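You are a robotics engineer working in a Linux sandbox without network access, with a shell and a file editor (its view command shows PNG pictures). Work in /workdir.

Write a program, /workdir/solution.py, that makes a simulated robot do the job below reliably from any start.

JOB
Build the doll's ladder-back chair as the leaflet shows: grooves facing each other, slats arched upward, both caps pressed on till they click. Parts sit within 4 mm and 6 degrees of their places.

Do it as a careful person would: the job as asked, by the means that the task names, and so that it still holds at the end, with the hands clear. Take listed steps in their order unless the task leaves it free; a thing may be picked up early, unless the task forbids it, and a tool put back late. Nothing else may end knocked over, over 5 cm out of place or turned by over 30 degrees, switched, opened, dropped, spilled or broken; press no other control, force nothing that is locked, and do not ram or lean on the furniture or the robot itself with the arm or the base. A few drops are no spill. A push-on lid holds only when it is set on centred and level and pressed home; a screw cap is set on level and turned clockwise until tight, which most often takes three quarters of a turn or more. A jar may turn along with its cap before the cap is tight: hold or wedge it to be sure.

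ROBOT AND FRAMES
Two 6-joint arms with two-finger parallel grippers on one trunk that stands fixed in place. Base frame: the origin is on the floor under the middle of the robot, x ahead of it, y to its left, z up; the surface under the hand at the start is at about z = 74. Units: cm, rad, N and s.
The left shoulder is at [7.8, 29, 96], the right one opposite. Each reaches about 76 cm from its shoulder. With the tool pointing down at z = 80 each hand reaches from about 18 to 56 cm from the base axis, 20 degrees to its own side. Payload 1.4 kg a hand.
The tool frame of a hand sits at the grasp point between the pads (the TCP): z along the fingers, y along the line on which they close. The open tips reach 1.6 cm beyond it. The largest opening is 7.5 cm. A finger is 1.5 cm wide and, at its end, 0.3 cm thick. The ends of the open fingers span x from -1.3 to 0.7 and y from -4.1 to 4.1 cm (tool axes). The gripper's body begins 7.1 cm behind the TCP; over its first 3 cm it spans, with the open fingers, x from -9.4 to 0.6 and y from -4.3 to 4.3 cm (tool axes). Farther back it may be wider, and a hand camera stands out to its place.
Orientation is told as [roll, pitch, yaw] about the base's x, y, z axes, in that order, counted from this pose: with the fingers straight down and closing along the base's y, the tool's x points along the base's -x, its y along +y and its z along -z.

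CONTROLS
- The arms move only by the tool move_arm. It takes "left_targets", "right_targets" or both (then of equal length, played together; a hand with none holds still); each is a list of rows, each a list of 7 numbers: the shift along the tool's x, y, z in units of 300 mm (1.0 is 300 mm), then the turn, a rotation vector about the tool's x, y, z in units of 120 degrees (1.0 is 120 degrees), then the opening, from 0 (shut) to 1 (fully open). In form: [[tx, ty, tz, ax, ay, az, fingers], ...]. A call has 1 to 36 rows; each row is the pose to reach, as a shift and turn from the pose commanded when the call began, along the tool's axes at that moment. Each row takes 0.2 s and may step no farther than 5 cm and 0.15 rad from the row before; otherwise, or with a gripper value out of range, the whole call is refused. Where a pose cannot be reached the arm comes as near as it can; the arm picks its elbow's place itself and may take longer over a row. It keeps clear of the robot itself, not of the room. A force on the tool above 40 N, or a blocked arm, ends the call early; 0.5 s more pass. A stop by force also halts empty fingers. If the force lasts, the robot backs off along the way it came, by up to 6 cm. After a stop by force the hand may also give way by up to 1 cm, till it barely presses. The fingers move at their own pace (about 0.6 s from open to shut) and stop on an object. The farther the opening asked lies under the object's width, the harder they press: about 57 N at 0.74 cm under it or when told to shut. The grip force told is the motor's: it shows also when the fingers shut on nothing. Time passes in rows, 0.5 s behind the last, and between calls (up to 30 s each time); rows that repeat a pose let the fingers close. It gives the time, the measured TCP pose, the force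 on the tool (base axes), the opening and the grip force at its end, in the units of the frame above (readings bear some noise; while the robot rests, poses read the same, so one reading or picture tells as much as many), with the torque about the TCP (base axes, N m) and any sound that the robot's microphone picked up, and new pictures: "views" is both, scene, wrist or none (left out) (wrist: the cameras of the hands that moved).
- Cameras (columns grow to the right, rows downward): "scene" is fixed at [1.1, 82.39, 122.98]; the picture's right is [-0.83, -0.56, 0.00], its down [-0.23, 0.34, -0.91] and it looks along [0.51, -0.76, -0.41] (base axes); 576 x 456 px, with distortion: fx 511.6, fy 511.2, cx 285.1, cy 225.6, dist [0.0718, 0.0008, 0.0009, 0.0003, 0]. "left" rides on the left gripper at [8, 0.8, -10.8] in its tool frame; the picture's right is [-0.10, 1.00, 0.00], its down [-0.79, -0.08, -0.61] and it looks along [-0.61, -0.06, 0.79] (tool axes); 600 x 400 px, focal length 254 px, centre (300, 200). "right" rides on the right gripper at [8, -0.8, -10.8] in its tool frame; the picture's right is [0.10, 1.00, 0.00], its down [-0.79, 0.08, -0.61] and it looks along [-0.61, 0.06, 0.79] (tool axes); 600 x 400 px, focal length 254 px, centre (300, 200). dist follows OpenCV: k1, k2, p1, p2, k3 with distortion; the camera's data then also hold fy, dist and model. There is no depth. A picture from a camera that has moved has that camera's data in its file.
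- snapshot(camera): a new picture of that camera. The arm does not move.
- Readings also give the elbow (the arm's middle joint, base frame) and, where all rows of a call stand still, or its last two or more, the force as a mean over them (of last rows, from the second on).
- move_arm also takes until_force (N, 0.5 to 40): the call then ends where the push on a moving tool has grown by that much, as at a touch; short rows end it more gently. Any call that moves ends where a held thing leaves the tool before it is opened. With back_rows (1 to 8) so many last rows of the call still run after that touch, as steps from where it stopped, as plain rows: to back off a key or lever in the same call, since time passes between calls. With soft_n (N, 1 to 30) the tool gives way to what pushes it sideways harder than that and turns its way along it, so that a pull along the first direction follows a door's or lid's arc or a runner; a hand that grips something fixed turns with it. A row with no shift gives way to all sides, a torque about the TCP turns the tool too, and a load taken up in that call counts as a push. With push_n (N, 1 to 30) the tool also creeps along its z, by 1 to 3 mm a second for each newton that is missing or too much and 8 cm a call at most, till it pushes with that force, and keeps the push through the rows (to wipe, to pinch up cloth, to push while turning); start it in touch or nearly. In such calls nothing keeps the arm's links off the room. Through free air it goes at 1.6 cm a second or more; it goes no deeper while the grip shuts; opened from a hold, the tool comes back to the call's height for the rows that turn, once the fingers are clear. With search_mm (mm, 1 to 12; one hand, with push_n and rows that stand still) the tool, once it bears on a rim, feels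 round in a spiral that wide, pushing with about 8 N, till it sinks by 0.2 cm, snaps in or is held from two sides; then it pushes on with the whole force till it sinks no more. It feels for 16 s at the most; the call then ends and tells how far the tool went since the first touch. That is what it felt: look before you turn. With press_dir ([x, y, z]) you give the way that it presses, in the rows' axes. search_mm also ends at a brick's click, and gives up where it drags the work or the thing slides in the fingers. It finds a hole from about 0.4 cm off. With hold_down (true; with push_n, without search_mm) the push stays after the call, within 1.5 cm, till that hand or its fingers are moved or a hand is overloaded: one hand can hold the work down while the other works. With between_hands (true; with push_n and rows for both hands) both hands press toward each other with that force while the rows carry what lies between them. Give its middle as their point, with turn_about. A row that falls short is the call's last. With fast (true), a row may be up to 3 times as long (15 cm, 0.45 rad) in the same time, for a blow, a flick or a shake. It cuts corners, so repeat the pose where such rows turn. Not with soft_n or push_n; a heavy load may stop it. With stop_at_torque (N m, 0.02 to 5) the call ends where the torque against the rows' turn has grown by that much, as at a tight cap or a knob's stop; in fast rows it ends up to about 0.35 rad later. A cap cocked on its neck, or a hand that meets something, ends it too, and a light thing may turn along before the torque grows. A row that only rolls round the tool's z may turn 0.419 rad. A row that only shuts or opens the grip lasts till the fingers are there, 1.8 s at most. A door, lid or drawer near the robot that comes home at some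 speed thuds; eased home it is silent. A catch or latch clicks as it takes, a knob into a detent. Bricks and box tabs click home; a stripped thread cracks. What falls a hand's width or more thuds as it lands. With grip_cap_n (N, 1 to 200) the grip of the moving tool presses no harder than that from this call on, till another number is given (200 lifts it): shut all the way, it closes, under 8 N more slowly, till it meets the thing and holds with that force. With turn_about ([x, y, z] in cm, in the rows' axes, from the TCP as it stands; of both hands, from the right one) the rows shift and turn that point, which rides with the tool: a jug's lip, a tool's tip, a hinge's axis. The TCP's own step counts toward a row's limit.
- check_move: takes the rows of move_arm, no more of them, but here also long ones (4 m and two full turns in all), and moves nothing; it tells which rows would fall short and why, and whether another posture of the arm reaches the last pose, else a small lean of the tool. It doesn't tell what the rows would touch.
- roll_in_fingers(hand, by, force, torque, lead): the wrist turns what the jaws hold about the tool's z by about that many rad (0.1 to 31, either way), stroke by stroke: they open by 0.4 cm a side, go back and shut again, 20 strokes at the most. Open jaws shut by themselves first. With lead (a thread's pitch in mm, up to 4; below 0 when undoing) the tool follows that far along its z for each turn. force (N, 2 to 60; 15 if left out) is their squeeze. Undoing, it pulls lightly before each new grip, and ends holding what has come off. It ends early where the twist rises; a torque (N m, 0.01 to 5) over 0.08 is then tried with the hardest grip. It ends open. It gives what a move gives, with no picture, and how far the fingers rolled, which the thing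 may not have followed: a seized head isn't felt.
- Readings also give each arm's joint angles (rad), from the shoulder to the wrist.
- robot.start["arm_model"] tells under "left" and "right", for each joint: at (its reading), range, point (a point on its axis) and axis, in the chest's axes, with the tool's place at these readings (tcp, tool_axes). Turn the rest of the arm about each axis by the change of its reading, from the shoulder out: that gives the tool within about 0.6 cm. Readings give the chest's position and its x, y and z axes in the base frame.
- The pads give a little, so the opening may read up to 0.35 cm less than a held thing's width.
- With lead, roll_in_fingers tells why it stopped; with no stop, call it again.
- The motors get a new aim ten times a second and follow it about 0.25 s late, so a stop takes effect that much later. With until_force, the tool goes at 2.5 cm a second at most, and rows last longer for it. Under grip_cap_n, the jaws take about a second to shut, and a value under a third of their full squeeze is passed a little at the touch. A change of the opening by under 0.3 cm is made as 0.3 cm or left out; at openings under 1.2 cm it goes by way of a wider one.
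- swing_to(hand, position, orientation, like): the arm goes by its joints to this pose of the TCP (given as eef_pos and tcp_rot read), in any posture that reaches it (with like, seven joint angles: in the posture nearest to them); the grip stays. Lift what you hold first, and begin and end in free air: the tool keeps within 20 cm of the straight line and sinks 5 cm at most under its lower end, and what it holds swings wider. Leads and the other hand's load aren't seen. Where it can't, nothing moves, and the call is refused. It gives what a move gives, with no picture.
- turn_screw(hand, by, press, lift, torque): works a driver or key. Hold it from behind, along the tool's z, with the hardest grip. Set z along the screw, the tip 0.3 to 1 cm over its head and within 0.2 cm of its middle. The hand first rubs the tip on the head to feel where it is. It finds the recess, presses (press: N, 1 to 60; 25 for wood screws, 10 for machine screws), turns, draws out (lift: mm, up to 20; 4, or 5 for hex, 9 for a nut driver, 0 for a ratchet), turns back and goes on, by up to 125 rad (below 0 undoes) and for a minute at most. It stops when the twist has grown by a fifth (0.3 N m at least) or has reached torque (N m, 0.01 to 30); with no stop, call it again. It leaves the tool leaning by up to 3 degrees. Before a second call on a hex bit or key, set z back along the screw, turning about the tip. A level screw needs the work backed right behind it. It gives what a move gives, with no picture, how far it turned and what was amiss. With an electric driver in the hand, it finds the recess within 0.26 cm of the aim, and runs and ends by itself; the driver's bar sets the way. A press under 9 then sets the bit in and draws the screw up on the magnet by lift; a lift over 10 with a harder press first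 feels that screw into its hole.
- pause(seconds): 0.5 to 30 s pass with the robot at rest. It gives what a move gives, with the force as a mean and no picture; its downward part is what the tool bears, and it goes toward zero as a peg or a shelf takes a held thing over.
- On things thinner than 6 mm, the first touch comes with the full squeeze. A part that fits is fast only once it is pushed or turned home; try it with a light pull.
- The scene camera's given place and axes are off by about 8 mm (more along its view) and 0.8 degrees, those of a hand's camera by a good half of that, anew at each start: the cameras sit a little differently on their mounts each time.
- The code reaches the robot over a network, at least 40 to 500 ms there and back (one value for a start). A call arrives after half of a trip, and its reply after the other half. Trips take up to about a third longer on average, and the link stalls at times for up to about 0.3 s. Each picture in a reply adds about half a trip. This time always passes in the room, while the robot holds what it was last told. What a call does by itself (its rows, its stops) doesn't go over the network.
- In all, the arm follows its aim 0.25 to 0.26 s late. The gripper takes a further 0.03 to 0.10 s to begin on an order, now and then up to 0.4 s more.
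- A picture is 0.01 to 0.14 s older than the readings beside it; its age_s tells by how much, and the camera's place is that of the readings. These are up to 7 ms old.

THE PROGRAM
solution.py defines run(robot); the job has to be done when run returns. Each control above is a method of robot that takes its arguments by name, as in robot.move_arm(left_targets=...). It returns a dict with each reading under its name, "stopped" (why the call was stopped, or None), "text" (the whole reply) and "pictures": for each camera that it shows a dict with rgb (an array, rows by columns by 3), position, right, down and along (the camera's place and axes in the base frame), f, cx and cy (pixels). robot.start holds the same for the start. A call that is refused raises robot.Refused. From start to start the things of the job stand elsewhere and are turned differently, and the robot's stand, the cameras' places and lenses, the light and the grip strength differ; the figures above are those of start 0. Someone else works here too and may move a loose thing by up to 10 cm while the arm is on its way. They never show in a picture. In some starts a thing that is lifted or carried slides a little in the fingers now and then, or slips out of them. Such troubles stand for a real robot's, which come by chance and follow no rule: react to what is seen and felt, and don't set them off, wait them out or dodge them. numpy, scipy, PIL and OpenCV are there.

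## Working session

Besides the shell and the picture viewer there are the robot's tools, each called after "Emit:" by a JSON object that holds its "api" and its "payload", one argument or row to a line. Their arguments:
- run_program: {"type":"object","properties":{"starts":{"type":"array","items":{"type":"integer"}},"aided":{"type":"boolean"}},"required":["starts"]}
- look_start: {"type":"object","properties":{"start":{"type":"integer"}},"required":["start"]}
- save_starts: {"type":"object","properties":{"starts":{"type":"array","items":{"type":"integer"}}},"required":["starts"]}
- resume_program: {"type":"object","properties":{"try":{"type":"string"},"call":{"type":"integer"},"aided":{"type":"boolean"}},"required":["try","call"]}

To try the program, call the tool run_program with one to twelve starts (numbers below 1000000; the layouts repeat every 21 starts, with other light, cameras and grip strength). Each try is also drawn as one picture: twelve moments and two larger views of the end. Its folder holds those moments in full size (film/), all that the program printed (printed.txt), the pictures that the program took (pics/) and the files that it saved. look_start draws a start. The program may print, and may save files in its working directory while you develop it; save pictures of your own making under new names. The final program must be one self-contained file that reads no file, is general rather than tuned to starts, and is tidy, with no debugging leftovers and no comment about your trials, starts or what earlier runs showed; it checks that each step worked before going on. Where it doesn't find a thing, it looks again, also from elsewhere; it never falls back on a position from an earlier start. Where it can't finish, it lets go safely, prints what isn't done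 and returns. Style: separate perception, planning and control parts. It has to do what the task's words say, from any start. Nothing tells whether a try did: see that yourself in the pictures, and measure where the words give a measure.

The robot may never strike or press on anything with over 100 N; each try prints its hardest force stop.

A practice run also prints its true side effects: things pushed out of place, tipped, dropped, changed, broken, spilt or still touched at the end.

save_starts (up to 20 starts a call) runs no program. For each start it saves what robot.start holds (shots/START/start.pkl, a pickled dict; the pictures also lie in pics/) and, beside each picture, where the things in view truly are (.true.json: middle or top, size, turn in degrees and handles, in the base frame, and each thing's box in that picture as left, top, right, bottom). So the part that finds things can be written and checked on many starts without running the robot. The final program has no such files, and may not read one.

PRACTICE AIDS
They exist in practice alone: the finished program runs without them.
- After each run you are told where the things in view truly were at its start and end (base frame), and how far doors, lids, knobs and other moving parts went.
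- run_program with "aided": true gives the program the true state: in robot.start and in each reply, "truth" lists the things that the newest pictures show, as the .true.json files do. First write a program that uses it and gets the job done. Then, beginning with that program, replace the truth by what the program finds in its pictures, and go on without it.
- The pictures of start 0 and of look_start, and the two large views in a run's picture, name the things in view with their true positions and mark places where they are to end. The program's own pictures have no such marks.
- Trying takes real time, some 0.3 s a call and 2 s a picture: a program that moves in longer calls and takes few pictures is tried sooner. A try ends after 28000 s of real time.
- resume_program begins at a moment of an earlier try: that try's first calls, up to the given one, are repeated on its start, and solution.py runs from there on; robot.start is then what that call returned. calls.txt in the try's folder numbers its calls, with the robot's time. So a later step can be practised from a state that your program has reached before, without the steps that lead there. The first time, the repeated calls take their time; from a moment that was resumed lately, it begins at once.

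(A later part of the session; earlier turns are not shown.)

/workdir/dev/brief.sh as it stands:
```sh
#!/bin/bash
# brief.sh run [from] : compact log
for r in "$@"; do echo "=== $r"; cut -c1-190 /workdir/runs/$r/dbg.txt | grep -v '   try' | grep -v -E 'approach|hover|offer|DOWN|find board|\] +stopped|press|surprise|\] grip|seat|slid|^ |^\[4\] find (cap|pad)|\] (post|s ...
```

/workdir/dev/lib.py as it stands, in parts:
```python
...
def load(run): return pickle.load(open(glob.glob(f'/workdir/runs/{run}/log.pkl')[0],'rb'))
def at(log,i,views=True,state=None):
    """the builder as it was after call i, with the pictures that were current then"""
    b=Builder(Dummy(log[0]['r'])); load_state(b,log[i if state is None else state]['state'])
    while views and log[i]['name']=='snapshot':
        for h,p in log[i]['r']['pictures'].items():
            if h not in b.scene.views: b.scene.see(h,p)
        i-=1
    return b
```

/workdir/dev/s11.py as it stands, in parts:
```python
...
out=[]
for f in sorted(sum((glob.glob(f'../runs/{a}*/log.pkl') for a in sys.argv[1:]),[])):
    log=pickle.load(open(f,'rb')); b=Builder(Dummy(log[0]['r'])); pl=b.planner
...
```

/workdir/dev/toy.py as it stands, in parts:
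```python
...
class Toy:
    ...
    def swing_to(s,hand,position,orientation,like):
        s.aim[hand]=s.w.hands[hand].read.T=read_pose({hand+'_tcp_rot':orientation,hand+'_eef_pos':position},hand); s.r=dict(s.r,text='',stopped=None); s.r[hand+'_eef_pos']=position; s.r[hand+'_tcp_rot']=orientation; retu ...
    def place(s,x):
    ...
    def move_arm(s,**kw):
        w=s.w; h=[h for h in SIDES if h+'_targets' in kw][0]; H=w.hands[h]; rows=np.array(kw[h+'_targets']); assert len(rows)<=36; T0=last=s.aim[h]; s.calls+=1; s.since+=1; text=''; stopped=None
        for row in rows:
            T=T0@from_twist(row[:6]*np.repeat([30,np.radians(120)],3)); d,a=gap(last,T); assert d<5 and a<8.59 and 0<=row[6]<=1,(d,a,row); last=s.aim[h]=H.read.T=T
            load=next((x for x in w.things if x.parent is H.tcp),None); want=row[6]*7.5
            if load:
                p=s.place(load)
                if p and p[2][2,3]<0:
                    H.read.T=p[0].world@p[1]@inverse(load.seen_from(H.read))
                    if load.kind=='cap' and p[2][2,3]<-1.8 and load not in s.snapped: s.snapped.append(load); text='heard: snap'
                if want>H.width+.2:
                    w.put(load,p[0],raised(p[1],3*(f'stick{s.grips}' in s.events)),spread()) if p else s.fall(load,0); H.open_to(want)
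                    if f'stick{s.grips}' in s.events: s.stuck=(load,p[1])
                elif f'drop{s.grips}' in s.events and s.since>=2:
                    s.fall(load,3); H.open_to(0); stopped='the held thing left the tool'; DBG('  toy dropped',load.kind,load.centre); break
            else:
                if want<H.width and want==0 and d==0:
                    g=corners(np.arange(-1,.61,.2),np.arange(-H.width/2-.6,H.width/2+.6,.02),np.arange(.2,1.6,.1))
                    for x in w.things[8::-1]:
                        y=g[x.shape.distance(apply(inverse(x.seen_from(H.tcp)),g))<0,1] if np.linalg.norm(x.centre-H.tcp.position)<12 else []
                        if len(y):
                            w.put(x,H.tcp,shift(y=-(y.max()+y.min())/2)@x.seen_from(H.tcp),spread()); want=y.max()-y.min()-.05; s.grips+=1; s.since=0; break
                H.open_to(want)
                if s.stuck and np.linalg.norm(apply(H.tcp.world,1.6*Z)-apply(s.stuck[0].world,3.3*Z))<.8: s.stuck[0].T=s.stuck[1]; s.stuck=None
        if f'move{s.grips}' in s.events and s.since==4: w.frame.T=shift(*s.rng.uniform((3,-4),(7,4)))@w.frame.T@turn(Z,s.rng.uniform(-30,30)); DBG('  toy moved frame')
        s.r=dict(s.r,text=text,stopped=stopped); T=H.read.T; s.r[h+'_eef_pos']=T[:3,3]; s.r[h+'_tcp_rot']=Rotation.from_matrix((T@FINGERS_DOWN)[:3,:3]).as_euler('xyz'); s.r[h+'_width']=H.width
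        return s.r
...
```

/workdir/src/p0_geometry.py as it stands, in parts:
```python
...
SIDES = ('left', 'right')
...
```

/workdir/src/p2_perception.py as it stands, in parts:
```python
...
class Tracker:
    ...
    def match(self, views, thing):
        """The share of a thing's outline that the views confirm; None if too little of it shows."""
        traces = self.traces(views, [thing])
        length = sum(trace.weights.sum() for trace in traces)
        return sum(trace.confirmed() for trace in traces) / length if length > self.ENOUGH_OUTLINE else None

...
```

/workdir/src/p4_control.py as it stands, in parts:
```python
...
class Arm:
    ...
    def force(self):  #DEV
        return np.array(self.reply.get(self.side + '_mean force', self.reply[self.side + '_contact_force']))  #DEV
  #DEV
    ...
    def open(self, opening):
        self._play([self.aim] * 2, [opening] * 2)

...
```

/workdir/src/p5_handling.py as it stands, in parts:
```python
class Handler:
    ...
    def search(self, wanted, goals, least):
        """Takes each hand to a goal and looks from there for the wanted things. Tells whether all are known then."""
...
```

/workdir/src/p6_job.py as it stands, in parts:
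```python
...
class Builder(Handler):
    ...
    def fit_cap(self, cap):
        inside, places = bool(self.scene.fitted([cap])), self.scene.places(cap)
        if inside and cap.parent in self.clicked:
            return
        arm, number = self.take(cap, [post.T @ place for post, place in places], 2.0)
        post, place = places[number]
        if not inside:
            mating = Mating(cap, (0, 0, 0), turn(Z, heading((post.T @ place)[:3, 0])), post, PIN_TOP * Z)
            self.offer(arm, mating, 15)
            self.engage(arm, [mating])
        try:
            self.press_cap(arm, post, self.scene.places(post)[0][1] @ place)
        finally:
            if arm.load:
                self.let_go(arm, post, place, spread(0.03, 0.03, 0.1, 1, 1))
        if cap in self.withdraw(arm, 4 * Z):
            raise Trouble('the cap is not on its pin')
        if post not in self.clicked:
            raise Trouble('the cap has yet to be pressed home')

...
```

View /workdir/tmp/a.png

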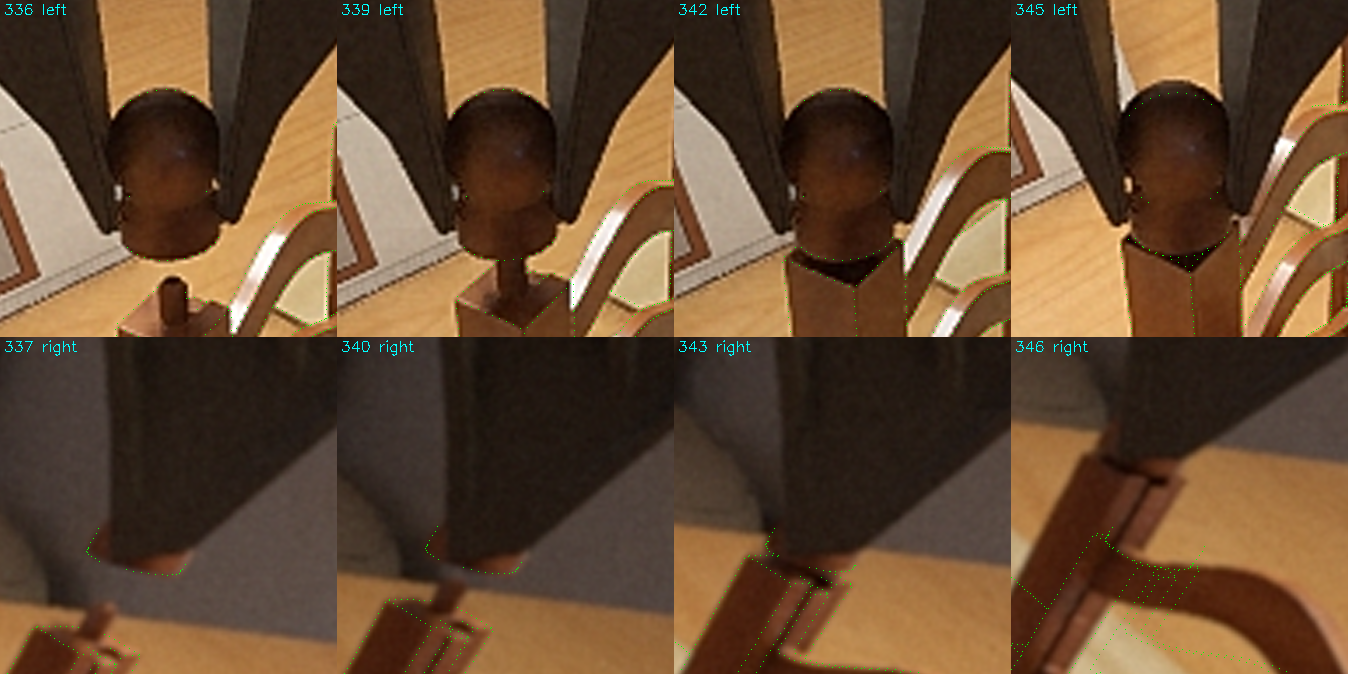

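```bash
cd /workdir/dev; export OMP_NUM_THREADS=1 OPENBLAS_NUM_THREADS=1; grep -E '^\[479\]' ../runs/018_start38/dbg.txt | head -1;  grep -v -E 'approach|gauge|view|   try' ../runs/018_start40/dbg.txt | grep -A34 -m1 '\] cap ' | cut -c1-130; grep -c heard ../runs/018_start40/dbg.txt;  grep heard ../runs/018_start40/dbg.txt
```

```text
[479] sits post 0.06 1.56 False frR67 paR75 poR77 poR70 slR75 slR70 slR33 caR59 frL79 paL80 poL81 poL81 slL75 slL76 slL67 caL79 caL74 boR76 boL81 boL81
[270] cap left [ -0.3    0.25   2.03  53.38 146.67 -11.83] 0.0
[277] grip 1.72 [0.02 0.01 0.5 ]
[287] offer [-0.    0.05  1.65] [   0.57   -0.01    1.85  -53.09 -145.27   11.5 ] frR81 poR79 poR79 slR79 slR74 slR80 frL83 poL80 
[290] offer [-0.12 -0.01  1.04] frR79 poR79 poR80 slR78 slR78 slR78 frL82 poL80 poL81 slL76 slL78 slL77 caL86
[293] hover [-0.03 -0.06  0.45] [ 0.01 -0.13 -0.21] slL71
[296] DOWN [-0.05 -0.03 -0.29] [ 0.8 -1.2  0.9] slL72
[299] press 4 [-0.14 -0.05 15.01] [ 1.3 -0.5  4.3] 0.3 0.42 0.3
[302] press 9 [-0.11 -0.06 15.  ] [ 0.9 -0.3  8.5] 0.31 0.32 0.34
[305] press 13 [-0.09 -0.06 14.99] [ 0.9 -0.3 13. ] 0.83 0.19 0.3
[308] press 16 [-0.06 -0.06 14.97] [-0.1  0.9 15.2] 1.74 0.19 0.15
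[311] press 19 [-0.06 -0.03 14.88] [-0.4  0.8 17.3] 0.91 0.31 0.15
[314] press 22 [-0.04 -0.03 14.87] [-0.2  0.9 20. ] 0.79 0.24 0.3
[317] press 26 [-0.03 -0.03 14.86] [ 0.4 -0.4 23.2] 1.02 0.15 0.32
[320] press 30 [-0.06 -0.03 14.87] [-0.9  1.6 27.3] 1.19 0.3 0.29
[325] surprise 3 [('frame', np.float64(0.58), np.float64(0.83)), ('post', np.float64(0.63), np.float64(0.79)), ('post', np.float64
[325] TROUBLE the cap has yet to be pressed home
[332] cap left [ -0.3    0.25   2.03  53.38 146.67 -11.83] 0.0
[339] grip 1.72 [ 0.9  -0.29  0.64]
[342] press 4 [-0.05 -0.03 14.87] [ 0.3 -1.5  4.2] 0.53 0.21 0.13
[345] press 9 [-0.05 -0.02 14.85] [0.  0.2 8.5] 0.46 0.46 0.22
[348] press 13 [-0.06 -0.02 14.88] [ 0.1 -1.3 12.6] 0.27 0.39 0.14
[351] press 16 [-0.05 -0.01 14.86] [-0.4  0.7 14.3] 0.39 0.39 0.14
[354] surprise 3 [('cap', np.float64(0.46), np.float64(0.62))]
[354] press 19 [-0.03 -0.01 14.95] [ 0.3 -0.1 17.8] 2.15 0.39 0.14
[357] press 22 [-0.19 -0.06 15.04] [-0.6  0.3 19.5] 4.1 0.5 0.17
[360] press 26 [-0.   -0.01 14.87] [-0.7  0.4 22.7] 3.91 1.58 0.8
[363] press 30 [-0.02 -0.01 14.88] [ 0.2  0.7 28.1] 3.53 1.56 0.59
[368] surprise 3 [('frame', np.float64(0.64), np.float64(0.82)), ('post', np.float64(0.61), np.float64(0.76)), ('post', np.float64
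[368] TROUBLE the cap has yet to be pressed home
[374] cap left [ -0.36   0.3    1.96  50.05 137.5  -15.78] 0.0
[383] grip 1.72 [-0.57  0.44  0.1 ]
[386] press 4 [-0.06 -0.01 14.88] [ 0.9 -1.3  6.6] 0.46 0.5 0.08
[389] press 9 [-0.11 -0.01 14.9 ] [-0.8  0.3 10.1] 1.15 0.62 0.2
[392] press 13 [-0.12 -0.01 14.9 ] [-0.1  0.3 14.1] 1.76 0.83 0.31
[395] press 16 [-0.08  0.01 14.84] [-0.9  0.6 16.6] 2.09 1.25 0.63
0
```

```bash
cd /workdir/dev; export OMP_NUM_THREADS=1 OPENBLAS_NUM_THREADS=1; cat > s19.py <<'EOF'
from lib import *
import re
for f in sorted(sum((glob.glob(f'../runs/{a}*/log.pkl') for a in sys.argv[1:]),[])):
    log=pickle.load(open(f,'rb')); dbg=open(f.replace('log.pkl','dbg.txt')).read(); s=''; n=0
    for i,l in enumerate(log):
        if 'press_cap' in l.get('stack',()):
            if l['name']=='snapshot':
                if 'heard' in l['r']['text']: s+=' SNAPSHOT-HEARD'
                continue
            if 'press_cap' not in log[i-1]['stack']: s+=' |'; n+=1
            if n>3: break
            h=[h for h in SIDES if h+'_targets' in l['kw']][0]; p=np.array(l['r'][h+'_eef_pos'])
            z=lambda l: min([(np.linalg.norm(p-t['centre']),t['centre'][2]) for t in l['r'].get('truth',[]) if 'cap' in t['name']]+[(5,0)])[1]
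            m=re.search(r'\[%d\] press (\d+) \[ *\S+ +\S+ +([-\d.]+)'%(i+2),dbg)
            s+=' %.0fN:%s%s%s'%(l['r'][h+'_contact_force'][2],'%.1f'%(z(l)-96) if z(l) else '?','/%.1f'%(z(log[i+2])-96) if z(log[i+2])!=z(l) and z(log[i+2]) else '','(%.2f)'%(float(m.group(2))-14.8) if m else '')+(' HEARD' if 'heard' in l['r']['text'] else '')
    print(f.split('/')[2][-2:],s)
EOF
python s19.py 018 | cut -c1-420
```

```text
33  | 4N:0.8(0.19) 8N:0.8(0.18) 12N:0.8(0.17) 15N:0.7 HEARD 0N:0.7 | 5N:0.8(0.19) 9N:0.8(0.23) 12N:0.8(0.23) 15N:0.7 HEARD 1N:0.7
34  | 4N:0.8(0.28) 8N:0.8(0.27) 12N:0.8(0.25) 15N:0.7 HEARD -0N:0.7 | 5N:0.8(0.13) 9N:0.8(0.11) 13N:0.8(0.09) 13N:0.7 HEARD 1N:0.7
35  | 2N:0.9(0.16) 9N:0.8(0.13) 11N:0.8(0.09) 15N:0.7 HEARD 1N:0.7 | 3N:0.8(0.14) 10N:0.8(0.14) 11N:0.8(0.13) 14N:0.7 HEARD 2N:0.7
36  | 5N:0.8(0.19) 9N:0.8(0.15) 12N:0.8(0.15) 16N:0.7 HEARD -1N:0.8/0.7
37  | 3N:0.8(0.27) 10N:0.8(0.25) 11N:0.8(0.27) 15N:0.7 HEARD 0N:0.7 | 4N:0.8(0.14) 9N:0.8(0.12) 13N:0.8(0.10) 15N:0.7 HEARD -0N:0.7
38  | 4N:0.9(0.15) 8N:0.8(0.14) 12N:0.8(0.11) 15N:0.7 HEARD -1N:0.8/0.7 | 2N:0.9(-1.91) 3N:0.9(-2.51) 0N:1.0(-2.03) 3N:0.9 7N:0.9(-2.47) 10N:0.9/0.7(0.69) 18N:0.5/2.1 HEARD 20N:0.5 -2N:2.1/0.7
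39  | 6N:0.8(0.24) 6N:0.8(0.27) 12N:0.8(0.25) 15N:0.7 HEARD 1N:0.7 | 4N:0.8(0.13) 9N:0.8(0.12) 13N:0.7 HEARD 1N:0.7
40  | 4N:0.8(0.21) 8N:0.8(0.20) 13N:0.8(0.19) 15N:0.8/0.7(0.17) 17N:0.7(0.08) 20N:0.7(0.07) 23N:0.7(0.06) 27N:0.7(0.07) 3N:0.7 | 4N:0.7(0.07) 8N:0.7(0.05) 13N:0.7(0.08) 14N:0.7(0.06) 18N:0.7(0.15) 20N:0.7(0.24) 23N:0.7(0.07) 28N:0.7(0.08) 3N:0.7 | 7N:0.7(0.08) 10N:0.7(0.10) 14N:0.7(0.10) 17N:0.7(0.04) 19N:0.7(0.07) 21N:0.7(0.04) 26N:0.7(0.05) 30N:0.7(0.04) 4N:0.7 |
41  | 4N:0.9(0.17) 10N:0.8(0.15) 13N:0.8(0.13) 16N:0.7 HEARD 1N:0.7 | 5N:0.8(0.23) 9N:0.8(0.24) 11N:0.8(0.23) 16N:0.7 HEARD 0N:0.7
43  | 4N:0.8(0.15) 8N:0.8(0.14) 13N:0.8(0.12) 15N:0.7 HEARD 0N:0.7 | 5N:0.8(0.15) 9N:0.8(0.13) 12N:0.8(0.13) 16N:0.7 HEARD 1N:0.7
44  | 2N:0.9(0.18) 9N:0.8(0.10) 12N:0.8(0.11) 16N:0.7 HEARD 0N:0.7 | 4N:0.9(0.17) 9N:0.8(0.15) 13N:0.8(0.14) 14N:0.7 HEARD -0N:0.7
45  | 5N:0.8(0.27) 10N:0.8(0.26) 14N:0.8(0.24) 15N:0.7 HEARD 2N:0.7 | 2N:0.9(0.16) 1N:0.9 | 4N:0.8(0.13) 9N:0.8(0.14) 13N:0.8(0.12) 15N:0.7 HEARD 2N:0.7
```

```bash
cd /workdir/dev; export OMP_NUM_THREADS=1 OPENBLAS_NUM_THREADS=1; cat > s20.py <<'EOF'
from lib import *
for f in sorted(sum((glob.glob(f'../runs/{a}*/log.pkl') for a in sys.argv[1:]),[])):
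    log=pickle.load(open(f,'rb'))
    for i,l in enumerate(log):
        if l['name']=='snapshot' and 'inspect' in l['stack'] and log[i-1]['name']=='snapshot':
            b=at(log,i); sc=b.scene; V=sc.views; M=lambda v,t: (lambda m: '--' if m is None else '%02d'%(100*m))(sc.match(v,t))
            print(f.split('/')[2][-2:],i,*['%s %s(%s,%s)'%(t.kind[:2],M(list(V.values()),t),M([V['left']],t),M([V['right']],t)) for t in sc.things[1:9]])
EOF
python s20.py 018 015; ./brief.sh 018_start36 | grep -v -E 'view|gauge' | head -24; ./brief.sh 018_start44 018_start45 018_start41 | grep -v -E 'view|gauge|sits|pull'
```

```text
21 424 pa 68(58,77) po 76(73,80) po 77(73,81) sl 75(58,79) sl 77(63,80) sl 77(65,81) ca 74(71,75) ca 65(65,--)
26 916 pa 75(76,74) po 76(76,76) po 80(81,79) sl 75(64,78) sl 75(71,76) sl 76(67,77) ca 66(--,66) ca --(--,--)
28 476 pa 62(59,65) po 71(73,69) po 69(74,65) sl 67(52,71) sl 63(56,66) sl 72(65,75) ca 68(68,--) ca 64(68,62)
30 413 pa 72(64,77) po 76(74,80) po 75(67,80) sl 74(51,80) sl 75(52,82) sl 75(57,82) ca 74(69,76) ca 60(60,--)
33 426 pa 73(70,75) po 79(74,84) po 76(71,83) sl 79(64,84) sl 77(61,82) sl 79(66,84) ca 70(70,--) ca 64(64,--)
34 435 pa 67(60,75) po 77(77,77) po 80(--,80) sl 79(--,79) sl 81(--,81) sl 84(--,84) ca 74(--,74) ca 59(59,--)
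35 398 pa 79(79,79) po 82(81,83) po 81(80,82) sl 83(74,84) sl 81(72,83) sl 77(58,81) ca 76(76,--) ca 76(79,74)
37 462 pa 73(69,77) po 77(72,81) po 76(73,79) sl 79(66,83) sl 75(60,80) sl 75(66,79) ca 69(69,--) ca 62(62,--)
38 479 pa 76(80,72) po 79(82,77) po 76(81,71) sl 73(73,74) sl 72(77,70) sl 43(66,32) ca 73(78,--) ca 73(75,64)
39 431 pa 72(65,77) po 76(70,82) po 72(62,82) sl 74(53,80) sl 72(50,80) sl 75(59,82) ca 68(68,--) ca 55(55,--)
41 499 pa 69(67,70) po 77(78,76) po 74(75,73) sl 75(64,78) sl 75(64,77) sl 75(74,75) ca 65(71,60) ca 70(70,--)
43 494 pa 70(56,80) po 77(75,78) po 76(68,81) sl 83(83,83) sl 83(79,84) sl 79(61,83) ca 56(56,--) ca 68(55,75)
44 671 pa 63(65,61) po 73(74,72) po 66(61,70) sl 70(73,65) sl 69(70,69) sl 71(69,72) ca 64(56,73) ca 65(64,66)
45 483 pa 72(69,74) po 78(74,82) po 74(71,78) sl 77(72,78) sl 78(78,78) sl 77(63,80) ca 68(68,--) ca 59(60,--)
=== 018_start36
[4] find frame True [49.99  1.15 78.25] -85.57 0.0
[4] shove left [-4.43 -1.25  9.72] 14.28 [37.  1.]
[9] astray ['cap']
[13] TROUBLE the frame has slipped out
[19] find frame False [42.77  1.36 79.11] -79.45 1.45
[23] find frame True [46.69 -0.78 78.25] -81.27 0.0
[23] shove right [ 4.43 -1.25  9.72] 10.2 [37.  1.]
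[48] astray ['cap']
[61] astray ['cap']
[96] sits post 0.06 0.43 False
[100] astray ['cap']
[102] astray ['cap']
[104] astray ['cap']
[115] astray ['cap']
[132] astray ['cap']
[132] sits post 0.05 0.3 False
[151] astray ['cap']
[171] astray ['cap']
[175] sits slat 0.19 1.23 0.33
[216] sits slat 0.08 0.66 0.35
[264] sits slat 0.12 1.03 0.34
[300]     heard: snap
[305] TROUBLE no hand can take the cap as it lies
=== 018_start44
[4] find frame True [54.61 -3.92 78.25] -131.85 0.0
[4] shove right [ 0.55 -3.97  9.72] 60.45 [37.  1.]
[7] astray ['cap']
[9] astray ['cap']
[128] astray ['cap']
[183] astray ['cap']
[185] astray ['cap']
[187] astray ['cap']
[189] astray ['cap']
[245] astray ['cap']
[247] astray ['cap']
[353] astray ['cap']
[355] astray ['cap']
[408] astray ['cap']
[427]     heard: snap
[432] astray ['cap']
[465] astray ['cap']
[465] TROUBLE the cap is not where it was
[472] astray ['cap']
[484] TROUBLE stopped in row 12 (left hand): the force on the tool passed its limit at 40 N 
[496] lay down left [35.2  16.12 75.25]
[507] astray ['cap']
[507] found otherwise cap [34.26 17.07 75.22] 0.0
[550]     heard: snap
[603] astray ['cap']
[607] astray ['cap']
[607] nudge [0. 1. 0.] 0.52 6.05 right [   0.41   -1.1     9.29 -157.77   -3.85   20.77]
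[612] astray ['pad']
[626] nudge [0. 1. 0.] 0.49 6.28 right [   0.41   -1.14    9.29 -157.77   -3.85   20.77]
[632] astray ['pad']
[634] astray ['pad']
[636] astray ['pad']
[648] nudge [0. 1. 0.] 0.37 6.51 left [ -0.41  -1.25   9.29   3.96 162.44  30.11]
[656] astray ['pad']
=== 018_start45
[4] find frame True [56.96  3.93 78.25] 104.43 0.0
[8] find cap False [-0.   -0.    1.22] 0.0 0.0
[12] find cap True [29.02 46.13 74.92] -166.72 86.0
[12] shove left [4.43 0.15 9.68] -131.64 [37.  1.]
[28] shove left [-0.55  3.26  9.72] -39.98 [37.  2.]
[313]     heard: snap
[329] lay down left [37.75 20.95 74.84]
[399]     heard: snap
[407] TROUBLE the right hand is not where it should be
[459] nudge [0. 1. 0.] 0.21 6.41 right [   0.41   -1.41    9.29 -157.77   -3.85   20.77]
=== 018_start41
[4] find frame True [50.03  9.36 78.25] 95.13 0.0
[4] shove left [ 4.43 -0.48  9.68] -165.44 [37.  2.]
[16] TROUBLE the frame has slipped out
[23] find frame True [37.82  3.66 78.25] -60.11 0.0
[133] TROUBLE the post does not go in
[141] shove left [-0.22  3.26  9.68] -14.93 [37.  2.]
[391]     heard: snap
[446]     heard: snap
```

```bash
cd /workdir; wc -l src/*; ls runs | tail -20; cat src/p6_job.py
```

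```text
   137 src/p0_geometry.py
   236 src/p1_models.py
   411 src/p2_perception.py
   287 src/p2b_scene.py
    66 src/p3a_kin.py
   419 src/p3b_planner.py
   163 src/p4_control.py
   290 src/p5_handling.py
   272 src/p6_job.py
  2281 total
015_start27
015_start28
015_start29
015_start30
015_start31
015_start32
016_start30
017_start30
018_start33
018_start34
018_start35
018_start36
018_start37
018_start38
018_start39
018_start40
018_start41
018_start43
018_start44
018_start45


# =============================================================================
# The job
# =============================================================================

class Builder(Handler):
    """Carries out the leaflet's steps and checks each of them."""

    PATIENCE = 10           # setbacks with one part before it gives up

    def __init__(self, robot):
        super().__init__(robot)
        self.done, self.clicked = [], []

    def to_do(self):
        """The parts that are not yet done, in the leaflet's order; of like ones, any that is under way comes first."""
        scene = self.scene
        return [part for parts in (scene.posts, scene.slats, scene.caps, [scene.pad])
                for part in sorted(parts, key=lambda part: (not part.held, not scene.fitted([part]), part.parent is not None))
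                if part not in self.done]

    def sits(self, part, near=0.3, square=4.0):
        """Whether a part is seen in its place, within a distance and an angle."""
        distance, angle = self.scene.misfit(part)
        DBG('sits', part.kind, distance, angle, part.kind == 'slat' and self.scene.bite(part), *self.scene.report)
        return distance < near and angle < square and (part.kind != 'slat' or self.scene.bite(part) > 0.1)

    def withdraw(self, arm, way):
        """Takes an opened hand away from the chair and looks how that stands."""
        scene = self.scene
        arm.glide(shift(*way) @ arm.tcp, 1.2)
        scene.put(self.frame, None, on_table(self.frame.world), flat(0.4, 3))
        for post in scene.fitted(scene.posts):
            scene.jolt(post)
        return self.look()

    def fit_post(self, post):
        inside, places = bool(self.scene.fitted([post])), [place for _, place in self.scene.places(post)]
        arm, number = self.take(post, places, 3.0)
        place = places[number]
        mating = Mating(post, (0, 0, 0), pose(place[:3, :3], 0), self.frame, place[:3, 3] + TENON * Z)
        if not inside:
            self.offer(arm, mating, 35)
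            self.engage(arm, [mating], 0.3)
        for force in (2, 5, 9, 14):
            arm.press(post.position, (mating.tool(z=-TENON), -force * Z))
            self.observe(arm, 1.0)
            DBG('seat', mating.offset, arm.force)
            if mating.offset[2] < 0.12 - TENON:
                break
        arm.press(post.position, (mating.tool(z=mating.offset[2]), 0 * Z))
        if mating.offset[2] > -TENON / 2:
            raise Trouble('the post jams in its socket')
        self.let_go(arm, self.frame, place, spread(0.02, 0.02, 0.2, 0.7, 0.7, 1.5), 2.8)
        if post in self.withdraw(arm, 8.5 * Z) or not self.sits(post):
            raise Trouble('the post is not home in its socket')

    def face_chair(self):
        """Brings the right hand's camera square before the chair's back."""
        back = apply(self.frame.world, [apply(rung, (x, -1, 2)) for rung in RUNGS for x in (-2.5, 2.5)])
        self.reach(self.arms['right'], self.planner.viewpoint('right', back, 25, heading(self.frame.world[:3, 0])), 0.0)
        return back

    def surround_chair(self):
        """Brings both cameras to where they see the chair from two sides."""
        self.watch(self.arms['right'], self.face_chair(), 30)

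    def locate(self, part, options):
        """Looks at which of some poses in the chair a part has come to rest. Tells whether that is its place."""
        scene = self.scene
        if self.frame in self.look(things=[thing for thing in scene.known() if thing is not part]):
            raise Trouble('the frame is not where it was')
        if scene.choose(part, options)[0] < scene.FAIR_MATCH:
            scene.forget(part)
            raise Trouble(f'the {part.kind} is not in the chair')
        return self.sits(part, 0.25, 3.0) if part.kind == 'pad' else self.sits(part)

    def fit_slat(self, slat):
        if not self.scene.fitted([slat]):
            self.thread_slat(slat)
        for _ in range(3):
            self.face_chair()
            if self.locate(slat, self.scene.in_grooves(slat)):
                return
            self.push_down(slat)
        raise Trouble('the slat sticks in the grooves')

    def thread_slat(self, slat):
        """Enters a slat's ends into the grooves, one after the other, and slides it down as far as the hand can follow."""
        scene, rung = self.scene, self.scene.places(slat)[0][1]
        arm, number = self.take(slat, [GROOVES_TOP @ way for way in EITHER_WAY], 2.0)
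        way = EITHER_WAY[number]
        ahead = int(np.sign((way @ inverse(slat.T))[0, 2]))
        matings = []
        for m in (ahead, -ahead):
            post, = (post for post in scene.posts if post.T[0, 3] * m > 0)
            matings.append(Mating(slat, apply(way, m * SLAT_OUTER * X), turn(Y, 6 * ahead) @ way, post, (0.44, 0, POST_TOP)))
        sliding = Mating(slat, (0, 0, 0), way, self.frame, GROOVES_TOP[:3, 3])
        self.offer(arm, matings[0], 25)
        for _ in range(5):
            self.engage(arm, matings, leeway=0.26)
            obstacles = self.planner.obstacles(arm.side, False)
            depths = np.linspace(1.0, GROOVES_TOP[2, 3] - rung[2, 3], 30)
            depth = max([1.0, *itertools.takewhile(lambda d: self.planner.clearance(arm.side, sliding.tool(z=-d), obstacles) > 1.3, depths)])
            arm.glide(sliding.tool(z=-1.0))
            arm.glide(sliding.tool(z=-depth))
            self.observe(arm, 1.0)
            DBG('slid', depth, sliding.offset, scene.bite(slat), arm.force)
            if scene.bite(slat) > 0.13:
                self.let_go(arm, self.frame, rung @ way, spread(0.05, 0.05, 0.1, 0.7, 0.7, 0.7), 1.6)
                with scene.ignoring(slat):
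                    self.withdraw(arm, (depth + 1.5) * Z)
                return
            arm.glide(sliding.tool(z=2.0))
            self.verify(arm, 1.0)
        raise Trouble('an end of the slat keeps missing its groove')

    def push_down(self, slat):
        """Sets the shut fingertips on a slat that sticks in the grooves and pushes it down."""
        place = self.scene.places(slat)[0][1]
        with self.scene.ignoring(slat):
            choice = self.planner.transfer(slat, pokes_at(slat_band(0)[1] * Z), [self.frame.world @ place])
        if choice is None:
            raise Trouble('no hand gets at the slat')
        arm, poke = self.arms[choice[0]], choice[1]
        DBG('poke', arm.side, tw(poke.T))
        if self.approach(arm, slat, poke):
            start, depth = slat.world @ poke.T, slat.T[2, 3] - place[2, 3] + 0.3
            arm.glide(raised(start, -depth), 0.3)
            arm.press(apply(arm.tcp, 1.6 * Z), (raised(start, -depth), -2 * Z))
            self.scene.put(slat, self.frame, place, spread(0.1, 0.1, 0.2, 3, 2, 2))
            self.withdraw(arm, (depth + 3) * Z)

    def fit_cap(self, cap):
        inside, places = bool(self.scene.fitted([cap])), self.scene.places(cap)
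        if inside and cap.parent in self.clicked:
            return
        arm, number = self.take(cap, [post.T @ place for post, place in places], 2.0)
        post, place = places[number]
        if not inside:
            mating = Mating(cap, (0, 0, 0), turn(Z, heading((post.T @ place)[:3, 0])), post, PIN_TOP * Z)
            self.offer(arm, mating, 15)
            self.engage(arm, [mating])
        try:
            self.press_cap(arm, post, self.scene.places(post)[0][1] @ place)
        finally:
            if arm.load:
                self.let_go(arm, post, place, spread(0.03, 0.03, 0.1, 1, 1))
        if cap in self.withdraw(arm, 4 * Z):
            raise Trouble('the cap is not on its pin')
        if post not in self.clicked:
            raise Trouble('the cap has yet to be pressed home')

    def press_cap(self, arm, post, home):
        """Presses the cap in hand straight down, ever harder till it clicks. One that is held from the side is only set on."""
        cap, arm.clicked = arm.load, False
        for force in (4, 9, 13, 16, 19, 22, 26, 30) if held_from_above(cap) else [1]:
            goal = on_table(self.frame.world) @ home @ inverse(cap.T)
            arm.press(cap.position, (goal, -force * Z))
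            if arm.clicked:
                self.clicked.append(post)
                break
            self.observe(arm, 1.0)
            DBG('press', force, cap.seen_from(post)[:3, 3], arm.force, tilt(cap.seen_from(post)), tilt(post.world), tilt(self.frame.world))
        arm.press(cap.position, (goal, 0 * Z))

    def fit_pad(self, pad):
        if not self.scene.fitted([pad]):
            self.lay_in_pad(pad)
        for _ in range(4):
            self.surround_chair()
            if self.locate(pad, self.scene.in_seat()):
                return
            self.nudge_pad(pad)
        raise Trouble('the pad does not lie flat in the seat')

    def lay_in_pad(self, pad):
        """Sets the pad against the front of the recess, with the hand leaning away from the chair's back, and lets it sink in."""
        front, lean = (0, RECESS_Y[0] + 0.3, SEAT_Z), turn(X, 15)
        arm, number = self.take(pad, [shift(*front) @ lean @ shift(y=PAD_Y) @ way for way in EITHER_WAY], 2.0)
        way = EITHER_WAY[number]
        mating = Mating(pad, apply(way, -PAD_Y * Y), lean @ way, self.frame, front)
        self.offer(arm, mating, 40)
        self.engage(arm, [mating], 0.2)
        for pull in (0.65, 0.9, 1.15):
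            arm.glide(mating.tool(y=-pull, z=-0.4), 0.15)
            self.observe(arm, 1.0)
            DBG('pull', pull, mating.offset, tilt(self.frame.world))
            if mating.offset[1] < -0.12 or tilt(self.frame.world) > 1.5:
                break
        self.let_go(arm, self.frame, SEAT @ way, spread(0.05, 0.1, 0.2, 4, 1, 1), 0.8)
        self.withdraw(arm, -4 * arm.tcp[:3, 2])

    def nudge_pad(self, pad):
        """Pushes the pad, with one finger, off the rim on which it has caught."""
        planner = self.planner
        underside = apply(inverse(SEAT) @ pad.seen_from(self.frame), corners((-PAD_X, PAD_X), (-PAD_Y, PAD_Y), [0]))
        outward = max((X, -X, Y, -Y), key=lambda way: np.sort(underside @ way)[2:].mean() - abs(way) @ (PAD_X, PAD_Y, 0))
        overlap = (underside @ outward).max() - abs(outward) @ (PAD_X, PAD_Y, 0)
        beside = apply(SEAT, outward * (PAD_X + 0.9, PAD_Y + 0.1, 0) + (overlap + 0.35) * outward + 1.1 * Z)
        options = [(hook.cost + planner.best_place(side, hook, [self.frame.world])[0], side, hook) for side in SIDES for hook in hooks_at(beside)]
        cost, side, hook = min(options, key=lambda option: option[0])
        DBG('nudge', outward, float(overlap), float(cost), side, tw(hook.T))
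        if cost == np.inf:
            raise Trouble('no hand gets at the pad')
        arm = self.arms[side]
        if self.approach(arm, self.frame, hook._replace(T=hook.T @ shift(z=-1.2)), True):
            stands = self.frame.world
            for step in (0 * Z, -(overlap + 0.9) * outward, 0.3 * outward, 0.3 * outward + Z):
                arm.glide(stands @ shift(*step) @ hook.T, 0.2)
            self.scene.put(pad, *self.scene.in_seat()[0])
            self.withdraw(arm, -5 * arm.tcp[:3, 2])

    def inspect(self):
        for part in self.done:
            self.scene.loosen(part, loose(0.1, 1))
        self.surround_chair()
        astray = self.look()
        for part in self.done:
            if part in astray or (part.kind != 'cap' and not self.sits(part, 0.4, 6.0)):
                self.done.remove(part)
                raise Trouble(f'the {part.kind} has left its place')

    def back_off(self, empty_hands):
        """Takes the hands to their resting places, the freer one first, and, if so told, lays down what they hold."""
        for arm in 2 * sorted(self.arms.values(), key=self.cramped):
            try:
                if arm.load is self.frame:
                    self.set_down(arm, on_table(self.frame.world))
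                self.lift_clear(arm)
                self.rest(arm)
                arm.anchor()
                if arm.load and empty_hands:
                    self.lay_down(arm)
            except Trouble as trouble:
                DBG('TROUBLE in back_off', trouble)
                print(f'Setback: {trouble}.')

    def work(self):
        """Goes on from wherever the job stands till it is finished."""
        scene = self.scene
        steps = {'post': self.fit_post, 'slat': self.fit_slat, 'cap': self.fit_cap, 'pad': self.fit_pad}
        self.survey(scene.boards + [self.frame] + self.to_do())
        while self.to_do():
            part = self.to_do()[0]
            for thing in (self.frame, part):
                if not thing.known:
                    raise Trouble(f'the {thing.kind} is nowhere to be seen')
            steps[part.kind](part)
            self.done.append(part)
        self.inspect()

    def build(self):
        self.scene.calibrate()
        setbacks = []           # for each setback, how many parts were done by then
        while (stuck := setbacks.count(len(self.done))) < self.PATIENCE:
            try:
                self.planner.whim = 2.0 * max(0, stuck - 1)
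                self.work()
                break
            except Trouble as trouble:
                DBG('TROUBLE', trouble)
                print(f'Setback: {trouble}.')
                setbacks.append(len(self.done))
                self.back_off(setbacks.count(len(self.done)) in (self.PATIENCE // 2, self.PATIENCE))
        self.back_off(True)
        print('Not done: ' + ', '.join(part.kind for part in self.to_do()) + '.' if self.to_do() else 'The chair is built.')


def run(robot):
    Builder(robot).build()
```

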